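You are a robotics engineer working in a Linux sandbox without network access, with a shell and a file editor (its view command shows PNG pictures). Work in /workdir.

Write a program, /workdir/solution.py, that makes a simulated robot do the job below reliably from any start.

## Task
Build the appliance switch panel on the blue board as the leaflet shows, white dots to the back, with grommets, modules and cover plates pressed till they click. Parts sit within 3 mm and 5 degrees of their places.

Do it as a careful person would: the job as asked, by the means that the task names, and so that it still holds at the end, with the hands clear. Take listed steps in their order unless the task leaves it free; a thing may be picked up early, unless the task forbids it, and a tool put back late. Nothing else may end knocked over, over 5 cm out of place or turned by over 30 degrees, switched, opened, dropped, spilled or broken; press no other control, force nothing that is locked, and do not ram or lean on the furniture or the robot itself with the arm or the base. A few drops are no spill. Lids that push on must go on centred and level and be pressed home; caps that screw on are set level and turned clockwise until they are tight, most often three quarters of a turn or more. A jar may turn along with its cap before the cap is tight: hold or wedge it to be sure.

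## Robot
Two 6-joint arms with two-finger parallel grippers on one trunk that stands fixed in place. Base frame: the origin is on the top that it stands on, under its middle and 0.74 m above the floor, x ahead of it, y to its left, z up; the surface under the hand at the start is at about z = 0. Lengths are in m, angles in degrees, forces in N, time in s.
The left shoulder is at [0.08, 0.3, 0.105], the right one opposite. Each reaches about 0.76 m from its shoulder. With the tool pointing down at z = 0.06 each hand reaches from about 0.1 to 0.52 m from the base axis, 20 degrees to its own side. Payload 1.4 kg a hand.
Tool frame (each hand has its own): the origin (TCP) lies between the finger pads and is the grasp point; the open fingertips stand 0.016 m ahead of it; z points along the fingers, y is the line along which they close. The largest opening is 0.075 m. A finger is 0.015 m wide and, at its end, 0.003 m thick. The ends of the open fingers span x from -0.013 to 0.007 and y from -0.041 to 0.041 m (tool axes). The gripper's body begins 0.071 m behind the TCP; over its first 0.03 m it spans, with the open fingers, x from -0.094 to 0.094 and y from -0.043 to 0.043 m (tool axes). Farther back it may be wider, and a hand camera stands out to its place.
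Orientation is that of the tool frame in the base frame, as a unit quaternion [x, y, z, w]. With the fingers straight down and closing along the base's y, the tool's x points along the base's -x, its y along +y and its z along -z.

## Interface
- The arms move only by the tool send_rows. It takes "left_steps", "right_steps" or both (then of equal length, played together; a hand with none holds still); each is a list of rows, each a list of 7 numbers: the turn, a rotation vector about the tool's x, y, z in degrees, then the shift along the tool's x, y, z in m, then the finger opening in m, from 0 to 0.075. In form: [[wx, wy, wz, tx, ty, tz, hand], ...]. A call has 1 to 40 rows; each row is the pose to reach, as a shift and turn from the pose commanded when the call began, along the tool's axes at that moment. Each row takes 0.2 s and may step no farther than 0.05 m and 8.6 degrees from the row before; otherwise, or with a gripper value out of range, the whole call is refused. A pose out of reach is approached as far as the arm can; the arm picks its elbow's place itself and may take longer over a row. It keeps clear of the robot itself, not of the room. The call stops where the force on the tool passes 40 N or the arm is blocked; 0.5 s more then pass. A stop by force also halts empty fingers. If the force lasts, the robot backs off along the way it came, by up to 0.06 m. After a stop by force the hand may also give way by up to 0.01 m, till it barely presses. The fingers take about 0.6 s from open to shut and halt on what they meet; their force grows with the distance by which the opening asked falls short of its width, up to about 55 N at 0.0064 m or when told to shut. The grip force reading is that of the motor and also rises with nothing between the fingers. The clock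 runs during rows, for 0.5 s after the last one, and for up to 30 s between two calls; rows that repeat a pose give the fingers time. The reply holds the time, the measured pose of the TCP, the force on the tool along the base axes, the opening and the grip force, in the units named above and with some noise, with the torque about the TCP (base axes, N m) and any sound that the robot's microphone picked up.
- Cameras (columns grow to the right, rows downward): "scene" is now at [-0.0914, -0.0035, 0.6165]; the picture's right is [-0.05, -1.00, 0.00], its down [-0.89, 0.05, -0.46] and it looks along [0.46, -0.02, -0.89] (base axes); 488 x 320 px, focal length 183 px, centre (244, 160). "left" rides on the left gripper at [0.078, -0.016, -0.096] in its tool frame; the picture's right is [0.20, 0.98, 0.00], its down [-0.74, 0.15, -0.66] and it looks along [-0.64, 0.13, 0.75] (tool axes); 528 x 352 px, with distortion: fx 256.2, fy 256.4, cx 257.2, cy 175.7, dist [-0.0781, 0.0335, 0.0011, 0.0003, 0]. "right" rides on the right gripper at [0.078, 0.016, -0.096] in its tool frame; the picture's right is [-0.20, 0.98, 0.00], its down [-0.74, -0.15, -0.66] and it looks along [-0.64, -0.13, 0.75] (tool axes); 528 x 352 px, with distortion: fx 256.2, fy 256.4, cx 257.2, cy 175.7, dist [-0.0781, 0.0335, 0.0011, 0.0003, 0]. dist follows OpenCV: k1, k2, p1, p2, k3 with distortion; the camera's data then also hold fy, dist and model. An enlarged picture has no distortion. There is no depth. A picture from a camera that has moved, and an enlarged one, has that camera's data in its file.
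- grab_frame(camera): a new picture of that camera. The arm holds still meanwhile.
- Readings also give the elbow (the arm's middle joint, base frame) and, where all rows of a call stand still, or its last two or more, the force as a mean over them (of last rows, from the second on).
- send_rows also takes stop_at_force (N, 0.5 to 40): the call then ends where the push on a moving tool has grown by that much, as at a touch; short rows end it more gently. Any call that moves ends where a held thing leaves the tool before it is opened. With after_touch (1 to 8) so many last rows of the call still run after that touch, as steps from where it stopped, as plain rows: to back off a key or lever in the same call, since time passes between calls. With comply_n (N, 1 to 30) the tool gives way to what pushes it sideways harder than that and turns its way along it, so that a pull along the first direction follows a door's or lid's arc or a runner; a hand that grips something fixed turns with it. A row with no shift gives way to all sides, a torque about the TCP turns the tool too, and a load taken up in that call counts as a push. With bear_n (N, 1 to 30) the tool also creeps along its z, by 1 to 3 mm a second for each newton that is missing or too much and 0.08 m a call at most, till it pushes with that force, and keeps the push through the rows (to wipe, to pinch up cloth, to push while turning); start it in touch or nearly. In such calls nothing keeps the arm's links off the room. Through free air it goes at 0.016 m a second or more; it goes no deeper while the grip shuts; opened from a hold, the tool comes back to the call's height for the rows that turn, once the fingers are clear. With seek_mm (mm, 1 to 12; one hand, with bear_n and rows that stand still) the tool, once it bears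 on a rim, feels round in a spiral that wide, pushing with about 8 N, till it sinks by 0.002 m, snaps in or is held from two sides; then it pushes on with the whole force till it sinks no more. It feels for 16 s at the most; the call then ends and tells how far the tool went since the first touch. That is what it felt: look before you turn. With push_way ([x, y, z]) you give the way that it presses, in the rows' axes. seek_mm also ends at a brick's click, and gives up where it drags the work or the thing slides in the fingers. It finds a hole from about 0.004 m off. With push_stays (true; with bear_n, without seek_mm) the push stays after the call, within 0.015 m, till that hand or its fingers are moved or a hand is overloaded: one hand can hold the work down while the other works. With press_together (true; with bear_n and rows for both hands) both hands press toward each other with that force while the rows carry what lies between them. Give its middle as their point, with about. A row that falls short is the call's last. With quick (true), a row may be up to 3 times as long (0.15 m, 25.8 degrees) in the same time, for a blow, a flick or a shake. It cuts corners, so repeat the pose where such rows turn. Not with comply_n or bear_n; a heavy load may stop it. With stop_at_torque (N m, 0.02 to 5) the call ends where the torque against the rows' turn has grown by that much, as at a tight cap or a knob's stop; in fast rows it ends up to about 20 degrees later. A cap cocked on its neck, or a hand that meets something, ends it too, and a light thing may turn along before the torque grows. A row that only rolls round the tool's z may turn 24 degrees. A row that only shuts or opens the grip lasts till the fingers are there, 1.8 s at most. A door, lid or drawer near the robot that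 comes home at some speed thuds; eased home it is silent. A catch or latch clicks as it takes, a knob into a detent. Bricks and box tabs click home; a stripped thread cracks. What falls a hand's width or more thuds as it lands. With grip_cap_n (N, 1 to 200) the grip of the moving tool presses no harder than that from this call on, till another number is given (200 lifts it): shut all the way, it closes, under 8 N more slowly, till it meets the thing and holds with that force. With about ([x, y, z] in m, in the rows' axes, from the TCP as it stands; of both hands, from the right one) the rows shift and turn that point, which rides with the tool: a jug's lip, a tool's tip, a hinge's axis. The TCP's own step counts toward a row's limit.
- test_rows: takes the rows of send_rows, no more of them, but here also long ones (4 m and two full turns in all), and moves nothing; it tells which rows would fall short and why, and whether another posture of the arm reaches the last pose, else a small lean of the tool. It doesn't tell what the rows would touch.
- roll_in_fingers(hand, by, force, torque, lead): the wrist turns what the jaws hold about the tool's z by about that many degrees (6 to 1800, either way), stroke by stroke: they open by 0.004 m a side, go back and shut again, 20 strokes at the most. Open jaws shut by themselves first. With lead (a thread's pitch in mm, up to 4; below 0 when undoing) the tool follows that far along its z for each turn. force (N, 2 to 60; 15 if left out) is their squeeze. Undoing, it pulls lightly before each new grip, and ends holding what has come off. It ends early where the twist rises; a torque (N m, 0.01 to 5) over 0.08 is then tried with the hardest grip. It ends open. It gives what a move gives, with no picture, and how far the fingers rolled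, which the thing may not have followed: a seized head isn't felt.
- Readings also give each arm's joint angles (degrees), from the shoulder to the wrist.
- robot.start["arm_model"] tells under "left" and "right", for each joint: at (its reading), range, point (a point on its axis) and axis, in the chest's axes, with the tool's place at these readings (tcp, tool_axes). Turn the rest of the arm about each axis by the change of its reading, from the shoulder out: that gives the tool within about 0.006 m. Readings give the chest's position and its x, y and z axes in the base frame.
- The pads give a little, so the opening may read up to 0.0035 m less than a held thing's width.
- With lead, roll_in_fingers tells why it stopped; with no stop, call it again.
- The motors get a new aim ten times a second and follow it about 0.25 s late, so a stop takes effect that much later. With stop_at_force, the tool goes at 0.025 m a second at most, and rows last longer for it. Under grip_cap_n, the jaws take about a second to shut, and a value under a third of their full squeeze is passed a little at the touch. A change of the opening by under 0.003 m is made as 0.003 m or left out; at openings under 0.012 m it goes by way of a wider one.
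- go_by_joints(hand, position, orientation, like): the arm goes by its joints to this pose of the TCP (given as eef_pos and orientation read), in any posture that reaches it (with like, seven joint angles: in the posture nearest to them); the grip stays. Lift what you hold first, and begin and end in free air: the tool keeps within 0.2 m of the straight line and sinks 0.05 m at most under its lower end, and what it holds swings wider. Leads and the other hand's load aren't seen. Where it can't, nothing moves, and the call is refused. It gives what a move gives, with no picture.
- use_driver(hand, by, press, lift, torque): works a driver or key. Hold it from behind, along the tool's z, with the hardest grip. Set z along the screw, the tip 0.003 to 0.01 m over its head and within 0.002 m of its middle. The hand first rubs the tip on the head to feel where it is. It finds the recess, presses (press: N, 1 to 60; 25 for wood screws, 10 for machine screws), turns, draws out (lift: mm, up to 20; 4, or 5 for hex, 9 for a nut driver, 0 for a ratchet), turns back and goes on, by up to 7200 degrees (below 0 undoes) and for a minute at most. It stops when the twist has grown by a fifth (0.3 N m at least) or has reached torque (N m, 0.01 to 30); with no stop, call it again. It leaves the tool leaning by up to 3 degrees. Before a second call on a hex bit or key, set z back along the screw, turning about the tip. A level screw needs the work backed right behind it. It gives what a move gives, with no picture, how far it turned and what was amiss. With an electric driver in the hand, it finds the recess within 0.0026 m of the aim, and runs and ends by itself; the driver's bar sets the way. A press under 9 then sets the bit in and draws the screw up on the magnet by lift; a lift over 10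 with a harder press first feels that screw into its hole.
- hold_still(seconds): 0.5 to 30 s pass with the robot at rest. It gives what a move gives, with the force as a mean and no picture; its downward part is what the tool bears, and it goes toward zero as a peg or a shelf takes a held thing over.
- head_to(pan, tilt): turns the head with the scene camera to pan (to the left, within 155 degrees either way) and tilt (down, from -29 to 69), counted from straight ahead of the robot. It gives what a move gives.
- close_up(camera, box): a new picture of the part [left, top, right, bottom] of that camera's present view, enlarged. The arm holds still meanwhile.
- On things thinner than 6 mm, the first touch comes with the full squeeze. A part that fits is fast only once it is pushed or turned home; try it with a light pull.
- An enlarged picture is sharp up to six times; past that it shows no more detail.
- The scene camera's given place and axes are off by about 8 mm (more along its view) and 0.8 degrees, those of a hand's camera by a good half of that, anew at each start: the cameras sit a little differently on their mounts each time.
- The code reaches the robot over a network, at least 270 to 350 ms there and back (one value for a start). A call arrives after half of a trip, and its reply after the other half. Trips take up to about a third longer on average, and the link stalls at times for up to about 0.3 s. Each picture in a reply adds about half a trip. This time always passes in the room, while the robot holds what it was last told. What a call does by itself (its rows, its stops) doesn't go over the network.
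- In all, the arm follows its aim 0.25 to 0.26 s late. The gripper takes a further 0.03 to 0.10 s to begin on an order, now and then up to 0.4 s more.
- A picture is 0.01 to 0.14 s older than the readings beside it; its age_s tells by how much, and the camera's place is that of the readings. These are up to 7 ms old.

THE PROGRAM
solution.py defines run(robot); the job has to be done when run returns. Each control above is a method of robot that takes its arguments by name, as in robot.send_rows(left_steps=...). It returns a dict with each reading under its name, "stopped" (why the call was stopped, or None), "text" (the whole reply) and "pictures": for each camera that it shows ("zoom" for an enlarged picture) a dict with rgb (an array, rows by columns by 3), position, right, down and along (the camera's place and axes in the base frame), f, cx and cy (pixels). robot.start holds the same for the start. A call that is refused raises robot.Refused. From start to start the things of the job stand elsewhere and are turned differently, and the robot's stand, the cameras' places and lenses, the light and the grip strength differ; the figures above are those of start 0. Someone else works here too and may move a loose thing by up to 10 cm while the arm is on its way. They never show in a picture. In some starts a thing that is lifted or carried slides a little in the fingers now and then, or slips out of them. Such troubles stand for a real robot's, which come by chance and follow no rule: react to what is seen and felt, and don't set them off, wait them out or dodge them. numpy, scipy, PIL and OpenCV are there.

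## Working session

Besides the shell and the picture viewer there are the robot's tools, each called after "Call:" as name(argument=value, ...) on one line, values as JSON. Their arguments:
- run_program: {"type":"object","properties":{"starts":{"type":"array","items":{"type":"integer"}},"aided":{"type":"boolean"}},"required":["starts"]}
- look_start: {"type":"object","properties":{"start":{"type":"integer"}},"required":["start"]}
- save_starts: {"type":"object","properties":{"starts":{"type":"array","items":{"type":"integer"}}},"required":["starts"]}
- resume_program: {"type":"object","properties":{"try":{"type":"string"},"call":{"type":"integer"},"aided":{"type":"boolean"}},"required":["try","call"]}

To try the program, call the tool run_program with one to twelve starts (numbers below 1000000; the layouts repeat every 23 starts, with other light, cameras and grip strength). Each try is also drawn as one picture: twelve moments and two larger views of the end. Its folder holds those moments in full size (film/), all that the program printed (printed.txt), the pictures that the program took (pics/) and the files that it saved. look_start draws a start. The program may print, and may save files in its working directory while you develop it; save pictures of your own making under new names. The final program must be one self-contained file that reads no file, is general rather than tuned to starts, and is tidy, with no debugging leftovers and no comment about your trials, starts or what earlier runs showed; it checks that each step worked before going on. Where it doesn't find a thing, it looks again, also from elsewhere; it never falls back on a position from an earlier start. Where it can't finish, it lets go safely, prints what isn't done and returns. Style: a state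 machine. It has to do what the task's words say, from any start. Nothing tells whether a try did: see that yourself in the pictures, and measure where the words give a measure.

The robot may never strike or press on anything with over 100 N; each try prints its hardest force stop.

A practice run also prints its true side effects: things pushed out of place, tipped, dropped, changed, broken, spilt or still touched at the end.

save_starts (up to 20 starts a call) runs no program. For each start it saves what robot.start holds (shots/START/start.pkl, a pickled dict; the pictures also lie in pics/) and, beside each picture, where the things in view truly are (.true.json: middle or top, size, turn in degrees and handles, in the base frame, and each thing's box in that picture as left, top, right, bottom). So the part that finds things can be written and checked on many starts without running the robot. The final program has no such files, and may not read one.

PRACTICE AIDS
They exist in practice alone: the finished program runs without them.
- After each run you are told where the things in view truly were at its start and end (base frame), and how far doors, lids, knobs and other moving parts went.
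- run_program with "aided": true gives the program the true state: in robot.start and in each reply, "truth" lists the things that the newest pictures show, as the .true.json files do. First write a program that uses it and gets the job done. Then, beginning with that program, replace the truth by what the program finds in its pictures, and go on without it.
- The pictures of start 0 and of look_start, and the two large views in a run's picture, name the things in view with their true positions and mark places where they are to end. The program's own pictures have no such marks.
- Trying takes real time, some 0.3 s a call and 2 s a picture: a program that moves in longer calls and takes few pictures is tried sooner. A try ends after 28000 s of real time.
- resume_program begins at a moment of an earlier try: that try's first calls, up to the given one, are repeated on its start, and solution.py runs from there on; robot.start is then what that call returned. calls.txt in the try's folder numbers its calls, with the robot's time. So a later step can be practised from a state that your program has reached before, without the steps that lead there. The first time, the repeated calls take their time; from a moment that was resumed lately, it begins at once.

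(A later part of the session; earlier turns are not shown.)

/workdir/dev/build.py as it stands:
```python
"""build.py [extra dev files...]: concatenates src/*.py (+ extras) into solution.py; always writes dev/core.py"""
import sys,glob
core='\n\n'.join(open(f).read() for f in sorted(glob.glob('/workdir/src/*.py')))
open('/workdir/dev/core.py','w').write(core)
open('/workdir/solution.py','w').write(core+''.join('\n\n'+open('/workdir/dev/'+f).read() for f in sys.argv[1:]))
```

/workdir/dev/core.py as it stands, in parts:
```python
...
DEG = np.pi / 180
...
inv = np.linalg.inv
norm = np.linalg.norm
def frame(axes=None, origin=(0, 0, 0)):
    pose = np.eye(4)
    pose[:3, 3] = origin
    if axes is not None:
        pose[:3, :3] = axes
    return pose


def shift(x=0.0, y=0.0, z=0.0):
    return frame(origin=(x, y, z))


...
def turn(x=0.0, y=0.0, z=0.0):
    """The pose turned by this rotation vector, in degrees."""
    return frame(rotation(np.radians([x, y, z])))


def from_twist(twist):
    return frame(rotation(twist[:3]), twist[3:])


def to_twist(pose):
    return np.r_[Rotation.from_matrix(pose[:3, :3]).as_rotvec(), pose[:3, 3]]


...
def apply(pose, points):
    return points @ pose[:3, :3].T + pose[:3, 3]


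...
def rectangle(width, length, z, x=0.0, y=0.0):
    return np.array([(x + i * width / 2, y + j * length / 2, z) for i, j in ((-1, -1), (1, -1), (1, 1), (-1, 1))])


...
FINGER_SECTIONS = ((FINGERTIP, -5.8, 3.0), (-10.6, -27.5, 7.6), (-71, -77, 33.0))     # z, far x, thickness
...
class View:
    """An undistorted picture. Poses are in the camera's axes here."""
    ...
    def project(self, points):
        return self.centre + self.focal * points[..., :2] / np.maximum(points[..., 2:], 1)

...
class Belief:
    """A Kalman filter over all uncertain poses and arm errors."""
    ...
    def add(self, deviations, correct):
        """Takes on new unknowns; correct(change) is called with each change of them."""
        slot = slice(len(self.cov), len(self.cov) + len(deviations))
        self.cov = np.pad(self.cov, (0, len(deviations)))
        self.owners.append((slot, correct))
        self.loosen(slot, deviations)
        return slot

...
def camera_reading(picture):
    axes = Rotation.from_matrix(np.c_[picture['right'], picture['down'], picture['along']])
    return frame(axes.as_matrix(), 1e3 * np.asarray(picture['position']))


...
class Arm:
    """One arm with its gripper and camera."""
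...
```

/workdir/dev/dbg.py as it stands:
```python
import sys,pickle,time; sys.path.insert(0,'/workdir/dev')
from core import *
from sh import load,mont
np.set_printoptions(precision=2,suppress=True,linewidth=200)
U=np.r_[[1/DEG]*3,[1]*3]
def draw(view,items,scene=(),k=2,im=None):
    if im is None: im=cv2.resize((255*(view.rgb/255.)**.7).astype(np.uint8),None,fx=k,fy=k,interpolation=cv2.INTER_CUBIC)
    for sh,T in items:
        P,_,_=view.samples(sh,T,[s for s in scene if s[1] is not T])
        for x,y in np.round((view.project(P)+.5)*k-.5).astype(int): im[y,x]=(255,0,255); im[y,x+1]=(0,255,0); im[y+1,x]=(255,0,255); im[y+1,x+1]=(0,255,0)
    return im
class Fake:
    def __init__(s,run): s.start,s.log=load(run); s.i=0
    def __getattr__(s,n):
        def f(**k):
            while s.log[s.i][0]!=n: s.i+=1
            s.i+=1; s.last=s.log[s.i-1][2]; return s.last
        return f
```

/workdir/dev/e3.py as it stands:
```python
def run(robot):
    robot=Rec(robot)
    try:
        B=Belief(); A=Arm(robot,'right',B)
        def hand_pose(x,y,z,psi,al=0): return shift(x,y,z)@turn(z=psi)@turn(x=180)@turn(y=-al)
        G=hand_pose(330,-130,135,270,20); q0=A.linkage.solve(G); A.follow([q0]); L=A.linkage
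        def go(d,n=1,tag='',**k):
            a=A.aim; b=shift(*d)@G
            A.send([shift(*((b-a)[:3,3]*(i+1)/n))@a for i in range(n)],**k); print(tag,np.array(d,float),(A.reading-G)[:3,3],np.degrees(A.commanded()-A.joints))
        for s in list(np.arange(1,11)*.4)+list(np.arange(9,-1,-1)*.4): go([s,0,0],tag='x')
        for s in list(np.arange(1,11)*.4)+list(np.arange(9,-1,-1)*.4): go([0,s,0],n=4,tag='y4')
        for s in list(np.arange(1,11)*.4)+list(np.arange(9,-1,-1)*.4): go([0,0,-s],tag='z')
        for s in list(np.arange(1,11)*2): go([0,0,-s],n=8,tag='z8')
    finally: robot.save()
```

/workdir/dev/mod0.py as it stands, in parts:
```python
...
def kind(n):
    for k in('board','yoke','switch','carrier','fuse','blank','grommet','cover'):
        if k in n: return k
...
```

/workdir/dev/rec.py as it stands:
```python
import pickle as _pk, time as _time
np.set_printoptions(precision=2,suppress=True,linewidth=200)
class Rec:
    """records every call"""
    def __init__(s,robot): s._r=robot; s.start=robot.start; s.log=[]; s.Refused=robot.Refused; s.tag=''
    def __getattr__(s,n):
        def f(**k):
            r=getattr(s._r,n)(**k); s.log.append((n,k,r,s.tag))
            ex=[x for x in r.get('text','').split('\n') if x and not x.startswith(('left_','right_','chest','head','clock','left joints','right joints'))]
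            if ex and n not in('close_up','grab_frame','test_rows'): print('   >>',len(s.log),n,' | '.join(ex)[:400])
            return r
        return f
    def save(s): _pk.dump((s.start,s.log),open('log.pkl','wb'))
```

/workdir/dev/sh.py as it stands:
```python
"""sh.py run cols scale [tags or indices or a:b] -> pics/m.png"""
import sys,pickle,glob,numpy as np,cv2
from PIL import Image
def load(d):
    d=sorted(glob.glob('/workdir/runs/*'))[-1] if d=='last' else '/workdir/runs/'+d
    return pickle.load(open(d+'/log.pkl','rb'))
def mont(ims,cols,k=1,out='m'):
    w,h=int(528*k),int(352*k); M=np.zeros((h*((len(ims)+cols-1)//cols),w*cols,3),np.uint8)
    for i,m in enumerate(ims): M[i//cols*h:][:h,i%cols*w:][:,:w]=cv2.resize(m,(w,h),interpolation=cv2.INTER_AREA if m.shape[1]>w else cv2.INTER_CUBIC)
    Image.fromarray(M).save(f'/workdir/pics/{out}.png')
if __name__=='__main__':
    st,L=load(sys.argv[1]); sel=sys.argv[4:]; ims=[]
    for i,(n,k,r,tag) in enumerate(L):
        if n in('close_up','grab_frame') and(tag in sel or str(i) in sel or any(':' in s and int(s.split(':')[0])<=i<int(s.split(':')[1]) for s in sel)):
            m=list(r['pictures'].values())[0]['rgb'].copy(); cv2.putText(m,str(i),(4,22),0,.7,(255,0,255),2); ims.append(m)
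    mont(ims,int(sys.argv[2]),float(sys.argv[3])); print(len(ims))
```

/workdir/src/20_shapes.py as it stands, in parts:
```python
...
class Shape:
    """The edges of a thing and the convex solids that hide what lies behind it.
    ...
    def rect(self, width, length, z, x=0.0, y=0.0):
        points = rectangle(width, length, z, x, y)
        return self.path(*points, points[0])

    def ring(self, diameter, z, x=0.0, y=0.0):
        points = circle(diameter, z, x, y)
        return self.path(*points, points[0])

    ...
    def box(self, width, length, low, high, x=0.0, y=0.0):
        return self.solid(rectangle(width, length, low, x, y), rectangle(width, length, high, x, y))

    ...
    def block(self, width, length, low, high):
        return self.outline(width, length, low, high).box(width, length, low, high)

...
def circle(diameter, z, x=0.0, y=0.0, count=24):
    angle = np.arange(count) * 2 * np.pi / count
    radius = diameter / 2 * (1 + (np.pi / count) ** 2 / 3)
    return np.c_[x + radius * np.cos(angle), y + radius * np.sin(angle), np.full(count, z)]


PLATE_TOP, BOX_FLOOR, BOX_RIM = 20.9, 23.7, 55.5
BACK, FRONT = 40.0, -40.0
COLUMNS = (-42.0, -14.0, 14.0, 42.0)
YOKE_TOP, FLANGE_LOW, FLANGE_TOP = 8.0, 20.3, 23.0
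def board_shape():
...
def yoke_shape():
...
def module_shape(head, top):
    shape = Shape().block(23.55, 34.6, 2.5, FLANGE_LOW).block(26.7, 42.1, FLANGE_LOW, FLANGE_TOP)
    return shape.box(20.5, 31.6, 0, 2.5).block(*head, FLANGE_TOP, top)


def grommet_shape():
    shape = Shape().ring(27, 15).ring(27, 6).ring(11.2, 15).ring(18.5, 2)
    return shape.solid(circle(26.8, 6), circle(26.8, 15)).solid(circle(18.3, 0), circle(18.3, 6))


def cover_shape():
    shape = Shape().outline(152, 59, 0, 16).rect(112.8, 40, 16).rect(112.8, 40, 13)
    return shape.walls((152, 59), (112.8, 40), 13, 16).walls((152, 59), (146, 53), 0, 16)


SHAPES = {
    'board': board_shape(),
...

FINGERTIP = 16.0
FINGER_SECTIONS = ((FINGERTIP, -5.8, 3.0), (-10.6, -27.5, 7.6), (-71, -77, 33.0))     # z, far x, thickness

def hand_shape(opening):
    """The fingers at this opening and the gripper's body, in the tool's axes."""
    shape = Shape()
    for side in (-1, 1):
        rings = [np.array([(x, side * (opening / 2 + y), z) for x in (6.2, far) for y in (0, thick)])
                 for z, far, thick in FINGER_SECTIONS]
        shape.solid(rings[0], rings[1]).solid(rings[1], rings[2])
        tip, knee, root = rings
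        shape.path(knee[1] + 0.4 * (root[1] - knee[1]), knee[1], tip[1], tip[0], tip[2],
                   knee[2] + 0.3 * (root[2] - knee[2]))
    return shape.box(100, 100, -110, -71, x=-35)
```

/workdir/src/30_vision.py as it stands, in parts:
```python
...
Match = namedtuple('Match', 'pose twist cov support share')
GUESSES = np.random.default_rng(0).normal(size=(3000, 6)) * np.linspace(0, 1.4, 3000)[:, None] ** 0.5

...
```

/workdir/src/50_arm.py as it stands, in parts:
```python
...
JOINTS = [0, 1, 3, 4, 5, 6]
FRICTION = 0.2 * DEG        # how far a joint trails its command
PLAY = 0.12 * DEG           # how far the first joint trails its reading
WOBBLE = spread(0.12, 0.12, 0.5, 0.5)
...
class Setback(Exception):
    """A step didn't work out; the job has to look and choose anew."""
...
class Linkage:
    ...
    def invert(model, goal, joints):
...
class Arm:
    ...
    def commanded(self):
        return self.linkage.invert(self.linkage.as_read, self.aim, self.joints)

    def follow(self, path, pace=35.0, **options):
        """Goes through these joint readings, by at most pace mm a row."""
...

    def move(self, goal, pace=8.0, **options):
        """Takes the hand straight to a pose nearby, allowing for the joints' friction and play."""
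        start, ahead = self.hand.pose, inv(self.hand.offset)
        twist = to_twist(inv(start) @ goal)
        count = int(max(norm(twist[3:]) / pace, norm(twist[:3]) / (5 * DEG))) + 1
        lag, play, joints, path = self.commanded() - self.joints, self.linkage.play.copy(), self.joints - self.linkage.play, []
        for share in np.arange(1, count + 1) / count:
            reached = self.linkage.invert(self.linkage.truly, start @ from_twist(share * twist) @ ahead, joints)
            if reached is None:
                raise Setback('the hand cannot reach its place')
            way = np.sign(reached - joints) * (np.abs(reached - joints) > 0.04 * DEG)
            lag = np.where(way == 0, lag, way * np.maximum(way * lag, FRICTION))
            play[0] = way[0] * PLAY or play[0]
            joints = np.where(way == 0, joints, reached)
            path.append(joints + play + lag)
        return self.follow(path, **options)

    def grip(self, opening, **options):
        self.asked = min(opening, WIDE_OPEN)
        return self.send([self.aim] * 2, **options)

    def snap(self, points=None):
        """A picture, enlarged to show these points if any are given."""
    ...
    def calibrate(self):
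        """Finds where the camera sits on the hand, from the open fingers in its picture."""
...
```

```bash
cd /workdir && head -48 runs/015_start0/printed.txt
```

```text
x [0.4 0.  0. ] [ 0.3 -2.  -0.6] [ 0.22 -0.06 -0.04 -0.23 -0.17 -0.05]
x [0.8 0.  0. ] [ 0.4 -2.  -0.6] [ 0.19  0.   -0.11 -0.21 -0.17 -0.07]
x [1.2 0.  0. ] [ 0.7 -2.3 -0.6] [ 0.23  0.05 -0.16 -0.22 -0.17 -0.03]
x [1.6 0.  0. ] [-0.1 -1.5 -0.6] [-0.05  0.36 -0.51  0.04 -0.28 -0.25]
x [2. 0. 0.] [ 0.  -1.6 -0.5] [ 0.    0.39 -0.52 -0.01 -0.16 -0.21]
x [2.4 0.  0. ] [ 1.5 -1.3  0.4] [ 0.01  0.27 -0.2  -0.08 -0.24 -0.21]
x [2.8 0.  0. ] [ 1.5 -1.2  0.4] [-0.04  0.34 -0.28 -0.06 -0.25 -0.27]
x [3.2 0.  0. ] [ 2.  -1.2  0.2] [-0.03  0.32 -0.3  -0.02 -0.25 -0.26]
x [3.6 0.  0. ] [ 2.  -1.2  0.2] [-0.06  0.5  -0.51  0.14 -0.25 -0.38]
x [4. 0. 0.] [ 2.  -1.2  0.2] [-0.09  0.58 -0.6   0.16 -0.25 -0.42]
x [3.6 0.  0. ] [ 2.  -1.2  0.3] [-0.06  0.5  -0.48  0.12 -0.25 -0.38]
x [3.2 0.  0. ] [ 2.1 -1.2  0.3] [-0.01  0.4  -0.37  0.09 -0.24 -0.34]
x [2.8 0.  0. ] [ 2.1 -1.2  0.3] [ 0.02  0.32 -0.28  0.07 -0.23 -0.3 ]
x [2.4 0.  0. ] [ 2.1 -1.2  0.3] [ 0.06  0.25 -0.2   0.05 -0.2  -0.18]
x [2. 0. 0.] [ 1.9 -1.   0.3] [ 0.05  0.19 -0.14  0.04 -0.21 -0.19]
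x [1.6 0.  0. ] [ 1.9 -1.   0.3] [ 0.09  0.11 -0.05  0.02 -0.2  -0.15]
x [1.2 0.  0. ] [ 1.8 -0.6  0.3] [ 0.05  0.01  0.06  0.   -0.19 -0.03]
x [0.8 0.  0. ] [ 1.8 -0.6  0.3] [ 0.08 -0.07  0.15 -0.02 -0.19  0.01]
x [0.4 0.  0. ] [ 1.5 -0.3 -0.5] [ 0.03 -0.21  0.13  0.04 -0.22 -0.03]
x [0. 0. 0.] [ 1.5 -0.3 -0.5] [ 0.06 -0.29  0.22  0.02 -0.22  0.01]
y4 [0.  0.4 0. ] [ 1.4 -0.2 -0.5] [ 0.1  -0.24  0.17  0.01 -0.21  0.05]
y4 [0.  0.8 0. ] [ 1.   0.2 -0.3] [ 0.13 -0.2   0.16 -0.06 -0.1   0.07]
y4 [0.  1.2 0. ] [ 0.6  0.6 -0.6] [ 0.08 -0.12  0.01  0.01 -0.11  0.11]
y4 [0.  1.6 0. ] [ 0.4  0.8 -0.6] [ 0.1  -0.06 -0.06  0.01 -0.11  0.12]
y4 [0. 2. 0.] [ 0.3  0.9 -0.5] [ 0.13 -0.01 -0.08 -0.02 -0.1   0.16]
y4 [0.  2.4 0. ] [ 0.6  1.  -0.6] [ 0.22 -0.03 -0.09 -0.01 -0.06  0.25]
y4 [0.  2.8 0. ] [ 0.5  1.5 -0.4] [ 0.2  -0.02 -0.05 -0.05 -0.06  0.22]
y4 [0.  3.2 0. ] [-0.2  2.5 -0.4] [ 0.04  0.06 -0.15  0.01 -0.09  0.06]
y4 [0.  3.6 0. ] [0.1 2.7 0.6] [ 0.1   0.01  0.14 -0.24 -0.08  0.12]
y4 [0. 4. 0.] [-0.3  3.3  0.5] [ 0.1   0.14 -0.05 -0.1   0.06  0.1 ]
y4 [0.  3.6 0. ] [-0.1  3.   0.6] [ 0.11  0.09  0.03 -0.13  0.06  0.1 ]
y4 [0.  3.2 0. ] [0.  2.8 0.6] [ 0.08  0.05  0.08 -0.12  0.03 -0.01]
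y4 [0.  2.8 0. ] [0.  2.8 0.6] [ 0.02  0.01  0.13 -0.11  0.02 -0.07]
y4 [0.  2.4 0. ] [0.3 2.4 0.3] [ 0.04 -0.05  0.12 -0.05  0.03 -0.04]
y4 [0. 2. 0.] [0.3 2.4 0.3] [-0.02 -0.09  0.16 -0.04  0.01 -0.11]
y4 [0.  1.6 0. ] [0.3 2.2 0.3] [-0.11 -0.08  0.15  0.02 -0.11 -0.2 ]
y4 [0.  1.2 0. ] [0.5 1.7 0.5] [-0.08 -0.11  0.23 -0.04 -0.11 -0.16]
y4 [0.  0.8 0. ] [ 0.8  0.8 -0.4] [ 0.01 -0.21  0.16 -0.01 -0.12 -0.05]
y4 [0.  0.4 0. ] [-0.2  0.4 -0.8] [-0.1  -0.12 -0.03  0.01 -0.18 -0.23]
y4 [0. 0. 0.] [-0.3  0.5 -0.8] [-0.19 -0.15  0.    0.04 -0.2  -0.32]
z [ 0.   0.  -0.4] [-0.3  0.5 -0.8] [-0.19 -0.15  0.1  -0.06 -0.2  -0.32]
z [ 0.   0.  -0.8] [-0.3  0.4 -0.8] [-0.17 -0.15  0.18 -0.15 -0.19 -0.3 ]
z [ 0.   0.  -1.2] [-0.2  0.5 -1. ] [-0.18 -0.18  0.26 -0.2  -0.19 -0.31]
z [ 0.   0.  -1.6] [-0.2  0.5 -1. ] [-0.18 -0.18  0.36 -0.29 -0.19 -0.31]
z [ 0.  0. -2.] [-0.5  0.2 -2.6] [-0.1  -0.12  0.01 -0.06 -0.07 -0.23]
z [ 0.   0.  -2.4] [-0.3  0.  -2.6] [-0.05 -0.14  0.13 -0.17 -0.06 -0.18]
z [ 0.   0.  -2.8] [-0.3  0.  -2.6] [-0.05 -0.14  0.22 -0.26 -0.06 -0.18]
z [ 0.   0.  -3.2] [-0.3  0.1 -2.8] [-0.12 -0.12  0.24 -0.25 -0.18 -0.25]
```

```bash
cd /workdir/dev && cat > t3.py <<'E'
from dbg import *
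st,L=load('013_start0'); ims=[]
A=Arm(Fake('013_start0'),'right',Belief())
def wire(v,T,P,im,c):
    u=(v.project(apply(T,P))+.5)*2-.5; h=cv2.convexHull(u.astype(np.float32)).astype(np.int32); cv2.polylines(im,[h],True,c,1)
for i in (9,15,21,4):
    r=L[i][2]; p=r['pictures']['zoom']; v=View(p); T=inv(camera_reading(p))@frame(Rotation.from_quat(r['right_orientation']).as_matrix(),1e3*np.array(r['right_eef_pos']))
    im=cv2.resize((255*(v.rgb/255.)**.6).astype(np.uint8),None,fx=2,fy=2)
    T=shift(-2,3,0)@T
    for s in(-1,1):
        rings=[np.array([(x,s*(37.5+y),z) for x in(6.2,far) for y in(0,th)]) for z,far,th in FINGER_SECTIONS]
        wire(v,T,np.r_[rings[0],rings[1]],im,(255,0,0)); wire(v,T,np.r_[rings[2],rings[1]],im,(255,0,0))
    wire(v,T@A.mount,np.r_[rectangle(24,24,-24),rectangle(24,24,0)],im,(0,255,0))
    wire(v,T,np.r_[rectangle(100,100,-71,-35),rectangle(100,100,-110,-35)],im,(0,0,255))
    ims.append(im)
mont(ims,2,1.5)
E
python3 build.py rec.py e3.py; python3 t3.py
```

```text
Traceback (most recent call last):
  File "/workdir/dev/t3.py", line 7, in <module>
    r=L[i][2]; p=r['pictures']['zoom']; v=View(p); T=inv(camera_reading(p))@frame(Rotation.from_quat(r['right_orientation']).as_matrix(),1e3*np.array(r['right_eef_pos']))
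                                                                                                     ~^^^^^^^^^^^^^^^^^^^^^
KeyError: 'right_orientation'
```

View /workdir/pics/m.png

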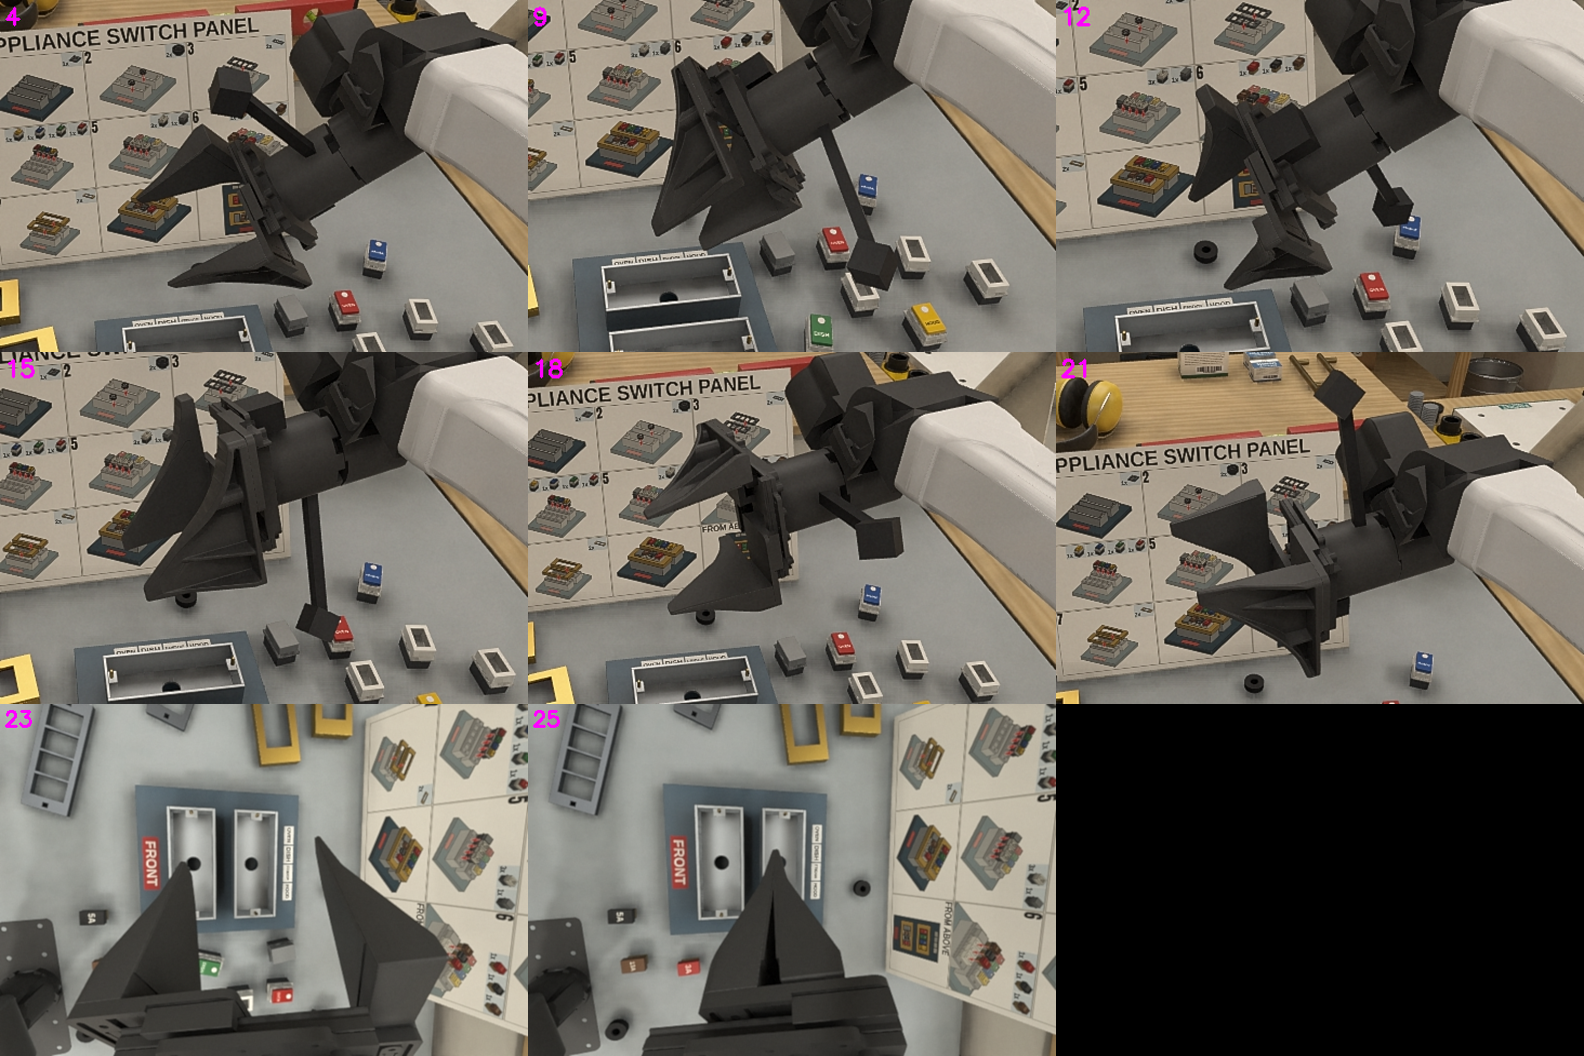

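```bash
cd /workdir/dev && sed -i "s/r=L\[i\]\[2\]; p=r\['pictures'\]\['zoom'\];/r=L[i-2][2]; p=L[i][2]['pictures']['zoom'];/" t3.py && python3 t3.py && echo ok
```

```text
ok
```

View /workdir/pics/m.png

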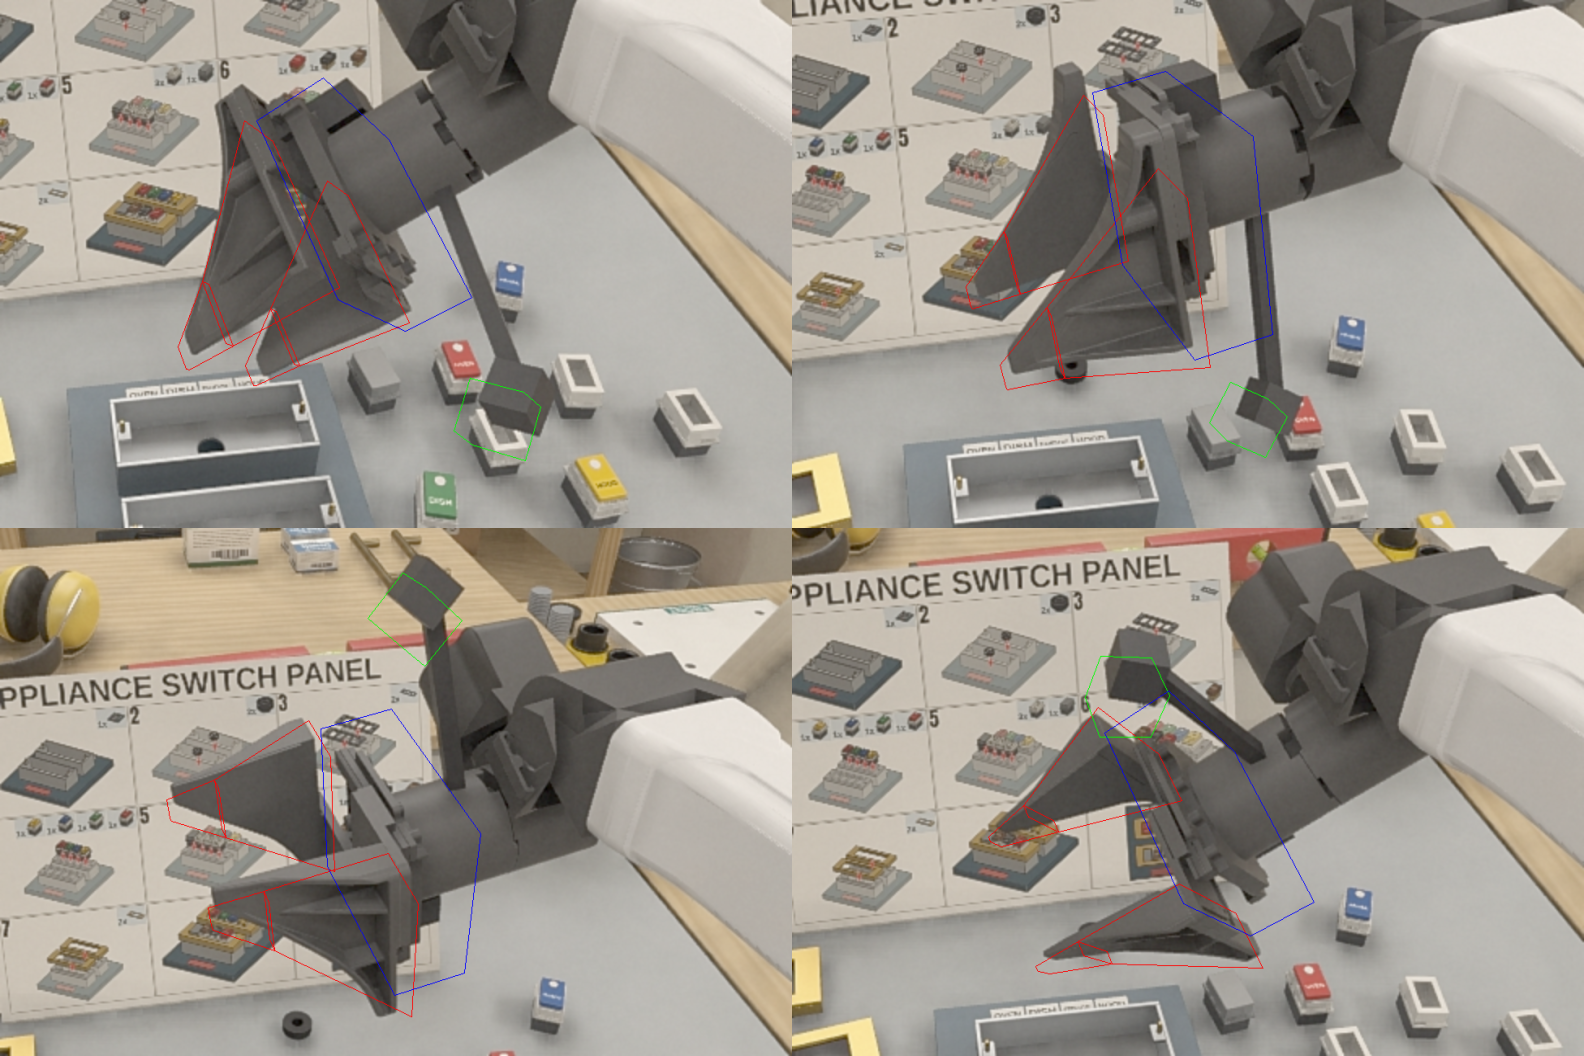

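```bash
cd /workdir/src && python3 - <<'E'
s=open('20_shapes.py').read()
a=s.index('SHAPES = {'); b=s.index('FINGERTIP = ')
s=s[:a]+s[b:]
s=s.replace("(-71, -77, 33.0))","(-66, -78, 31.0))").replace("box(100, 100, -110, -71, x=-35)","box(100, 104, -105, -69, x=-35)")
s+='''

def hand_spheres(opening, camera):
    """Spheres (x, y, z, radius) that cover the hand, with more room the farther they are from the tips."""
    depth, far, thick = np.array(FINGER_SECTIONS)[::-1].T
    spheres = []
    for z in (15, 11, 6, 0, -5, -11, -17, -24, -33, -44, -55, -66):
        for x in np.linspace(6, np.interp(z, depth, far), 5):
            spheres += [(x, side * (opening / 2 + y), z, np.interp(z, (-66, -24, 15), (7, 1.5, 1)))
                        for side in (-1, 1) for y in (0, np.interp(z, depth, thick))]
    spheres += [(x, y, -85, 22) for x in np.linspace(-72, 0, 4) for y in np.linspace(-45, 45, 5)]
    spheres += [(-43, 0, z, 40) for z in (-120, -150, -185)]
    cube = apply(camera, np.array([0, 0, -18]))
    spheres += [(*cube, 27)] + [(*point, 12) for point in np.linspace(cube, (0, 0, -118), 5)]
    return np.array(spheres)
'''
open('20_shapes.py','w').write(s)
s=open('50_arm.py').read()
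a=s.index('    def move('); b=s.index('    def grip(')
s=s[:a]+'''    def move(self, goal, pace=6.0, **options):
        """Takes the hand straight to a pose nearby; the command keeps its lead over the arm."""
        start, ahead = self.hand.pose, inv(self.hand.offset)
        twist = to_twist(inv(start) @ goal)
        count = max(int(max(norm(twist[3:]) / pace, norm(twist[:3]) / (4 * DEG))) + 1, 3)
        joints = self.joints - self.linkage.play
        lead, path = self.commanded() - joints, []
        for share in np.arange(1, count + 1) / count:
            joints = self.linkage.invert(self.linkage.truly, start @ from_twist(share * twist) @ ahead, joints)
            if joints is None:
                raise Setback('the hand cannot reach its place')
            path.append(joints + lead)
        return self.follow(path, **options)

'''+s[b:]
s=s.replace("FRICTION = 0.2 * DEG        # how far a joint trails its command\n","")
open('50_arm.py','w').write(s)
E
cat > 25_parts.py <<'E'
# ---------------------------------------------------------------- parts and leaflet

# face: the flat pattern by which a thing is spotted; patch: where its colour is read;
# top: its height; width, grip: how wide it is between the fingers, and how high their tips hold it;
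# entry, seat: the height of its underside over the table where it starts to fit, and where it is home.
Kind = namedtuple('Kind', 'name shape face patch colours top width grip entry seat clicks', defaults=[None] * 5)


def patch(z, xs, ys):
    return np.array([(x, y, z) for x in xs for y in ys])


def yoke_face():
    face = Shape().rect(140, 50, YOKE_TOP)
    for x in COLUMNS:
        face.rect(25.5, 36.3, YOKE_TOP, x)
    return face


MODULE_FIT = dict(width=35.6, grip=23.8, entry=BOX_RIM + YOKE_TOP, seat=BOX_RIM + YOKE_TOP - FLANGE_LOW, clicks=True)
BOARD = Kind('board', board_shape(),
             Shape().rect(200, 220, PLATE_TOP).rect(69, 20, PLATE_TOP, y=-94.2).rect(111, 14.3, PLATE_TOP, y=96.5),
             patch(PLATE_TOP, (-92, 92), range(-100, 101, 25)), ('slate',), 66)
GROMMET = Kind('grommet', grommet_shape(), Shape().ring(27, 15), circle(19, 15), ('black',), 15,
               width=27, grip=9, entry=BOX_FLOOR, seat=BOX_FLOOR - 6, clicks=True)
YOKE = Kind('yoke', yoke_shape(), yoke_face(), patch(YOKE_TOP, range(-60, 61, 15), (-21.5, 21.5)), ('grey',), YOKE_TOP,
            width=50, grip=1.8, entry=66, seat=BOX_RIM, clicks=False)
SWITCH = Kind('switch', module_shape((23.7, 35.4), 30.4).block(19.7, 31.1, 30.4, 37.4).ring(7.2, 37.4, y=9),
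              Shape().rect(19.7, 31.1, 37.4), patch(37.4, (-6.5, 6.5), range(0, 13, 2)),
              ('red', 'green', 'blue', 'yellow'), 37.4, **MODULE_FIT)
BLANK = Kind('blank', module_shape((23.5, 35.6), 34.8), Shape().rect(23.5, 35.6, 34.8),
             patch(34.8, (-6, 0, 6), (-11, 0, 11)), ('grey',), 34.8, **MODULE_FIT)
FUSE = Kind('fuse', module_shape((23.9, 35.9), 35).rect(15.25, 26.25, 35),
            Shape().rect(23.9, 35.9, 35).rect(15.25, 26.25, 35), patch(35, (-9.8, 9.8), range(-15, 16, 5)),
            ('white',), 35, **MODULE_FIT)
CARRIER = Kind('carrier', Shape().block(13.9, 24.5, 1.7, 12.6).box(11, 21.5, 0, 1.7).block(18.5, 28.3, 12.6, 22),
               Shape().rect(18.5, 28.3, 22), patch(22, (-5, 0, 5), (-10, -8, 8, 10)), ('brown', 'black', 'red'), 22,
               width=28.3, grip=14, entry=FUSE.seat + 35, seat=FUSE.seat + 35 - 12.6, clicks=False)
COVER = Kind('cover', cover_shape(), Shape().rect(152, 59, 16).rect(112.8, 40, 16),
             patch(16, (-70, -63, 63, 70), range(-20, 21, 10)), ('brass',), 16,
             width=59, grip=4, entry=74, seat=BOX_RIM, clicks=True)
KINDS = (BOARD, GROMMET, YOKE, SWITCH, BLANK, FUSE, CARRIER, COVER)

Step = namedtuple('Step', 'kind colour x y')
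LEAFLET = (
    [Step(GROMMET, 'black', 0, y) for y in (BACK, FRONT)]
    + [Step(YOKE, 'grey', 0, y) for y in (BACK, FRONT)]
    + [Step(SWITCH, colour, x, BACK) for colour, x in zip(('red', 'green', 'blue', 'yellow'), COLUMNS)]
    + [Step(BLANK, 'grey', COLUMNS[0], FRONT)]
    + [Step(FUSE, 'white', x, FRONT) for x in COLUMNS[1:]]
    + [Step(CARRIER, colour, x, FRONT) for colour, x in zip(('brown', 'black', 'red'), COLUMNS[1:])]
    + [Step(COVER, 'brass', 0, y) for y in (BACK, FRONT)]
)
E
cat >> 30_vision.py <<'E'

    def spot(self, camera, kind, area):
        """Poses on the table, within the area, where the picture shows something like this kind's face."""
        edges = kind.face.edges
        radius = norm(edges[..., :2], axis=2).max()
        cell = 1.25 if radius < 30 else 2.5
        plane = inv(camera) @ shift(*area[0], edges[0, 0, 2]) @ np.diag([cell, cell, 1, 1])
        lens = np.array([[self.focal, 0, self.centre[0]], [0, self.focal, self.centre[1]], [0, 0, 1]])
        size = tuple(((area[1] - area[0]) / cell).astype(int).tolist())
        flat = cv2.warpPerspective(self.image, lens @ plane[:3, [0, 1, 3]], size, borderValue=[np.nan] * 3,
                                   flags=cv2.INTER_LINEAR | cv2.WARP_INVERSE_MAP)
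        gx, gy = (np.nan_to_num(cv2.Sobel(flat, cv2.CV_32F, *order, scale=1 / 8)) for order in ((1, 0), (0, 1)))
        power = (gx * gx + gy * gy).sum(2) + 25
        field = [cv2.GaussianBlur(part.sum(2) / power, (0, 0), 0.7) for part in (gx * gx - gy * gy, 2 * gx * gy)]

        pairs = [(a + (b - a) * t, b - a) for a, b in edges for t in np.arange(0.5, norm(b - a)) / norm(b - a)]
        points, ways = (np.array(column) @ (1, 1j, 0) for column in zip(*pairs))
        half = int(radius / cell) + 2
        yaws = np.arange(0, 1 if kind is GROMMET else 180, 10 if radius < 30 else 4)
        best, turned = np.zeros_like(power), np.zeros_like(power)
        for yaw in yaws:
            spun = np.exp(1j * yaw * DEG)
            cells = np.rint(points * spun / cell + half * (1 + 1j))
            kernel = np.zeros((2 * half + 1,) * 2, complex)
            np.add.at(kernel, (cells.imag.astype(int), cells.real.astype(int)), -(ways * spun / np.abs(ways)) ** 2 / len(ways))
            score = cv2.filter2D(field[0], -1, kernel.real) + cv2.filter2D(field[1], -1, kernel.imag)
            turned[score > best] = yaw
            best = np.maximum(best, score)
        peaks = np.argwhere((best == cv2.dilate(best, np.ones((15, 15), np.uint8))) & (best > SPOT_SCORE))
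        peaks = sorted(peaks.tolist(), key=lambda peak: -best[tuple(peak)])
        return [(best[row, column], shift(*(area[0] + cell * np.array([column, row]))) @ turn(z=turned[row, column] - 180))
                for row, column in peaks]
E
sed -i "s/^GUESSES = /SPOT_SCORE = 0.2\nGUESSES = /" 30_vision.py
cd /workdir && cat > dev/e1.py <<'E'
def run(robot):
    robot=Rec(robot)
    try:
        B=Belief(); A=Arm(robot,'right',B); Lf=Arm(robot,'left',B)
        q=np.radians([0,-30,110,75,90,0]); q[0]=Lf.joints[0]
        Lf.follow([q,np.radians([25,-30,110,75,90,0])])
        first=True
        for j in ([0,-10,100,70,60,90],[30,-10,100,70,60,90],[30,15,65,80,60,90],[-15,5,80,78,60,90],[-40,-10,100,70,60,90],[-65,-20,105,80,60,90],[-15,-25,110,85,120,-90],[15,5,80,78,120,-90]):
            q=np.radians(j); p=q.copy(); p[0]=A.joints[0]
            A.follow([p,q] if first else [q])
            if first:
                robot.tag='finger'; print(A.calibrate(),to_twist(inv(A.mount)@A.camera.offset)*([1/DEG]*3+[1]*3)); first=False; A.grip(0)
            robot.tag='wide'; A.snap()
        robot.tag=''
        robot.head_to(pan=-10,tilt=35); p=robot.grab_frame(camera='scene')['pictures']['scene']
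        A.follow([np.radians([-20,-30,110,75,90,0])]); robot.tag='leaflet'
        y=[t for t in robot.start['truth'] if 'mounting board' in t['name']][0]['centre'][1]
        d=np.array([.62,y-.08,.06])-p['position']; u=p['cx']+p['f']*(d@p['right'])/(d@p['along']); v=p['cy']+p['f']*(d@p['down'])/(d@p['along']); w=p['f']*.17
        robot.close_up(camera='scene',box=[int(u-w),int(v-w*.66),int(u+w),int(v+w*.66)])
    finally: robot.save()
E
python3 dev/build.py rec.py e1.py
```

```text
(no output)
```

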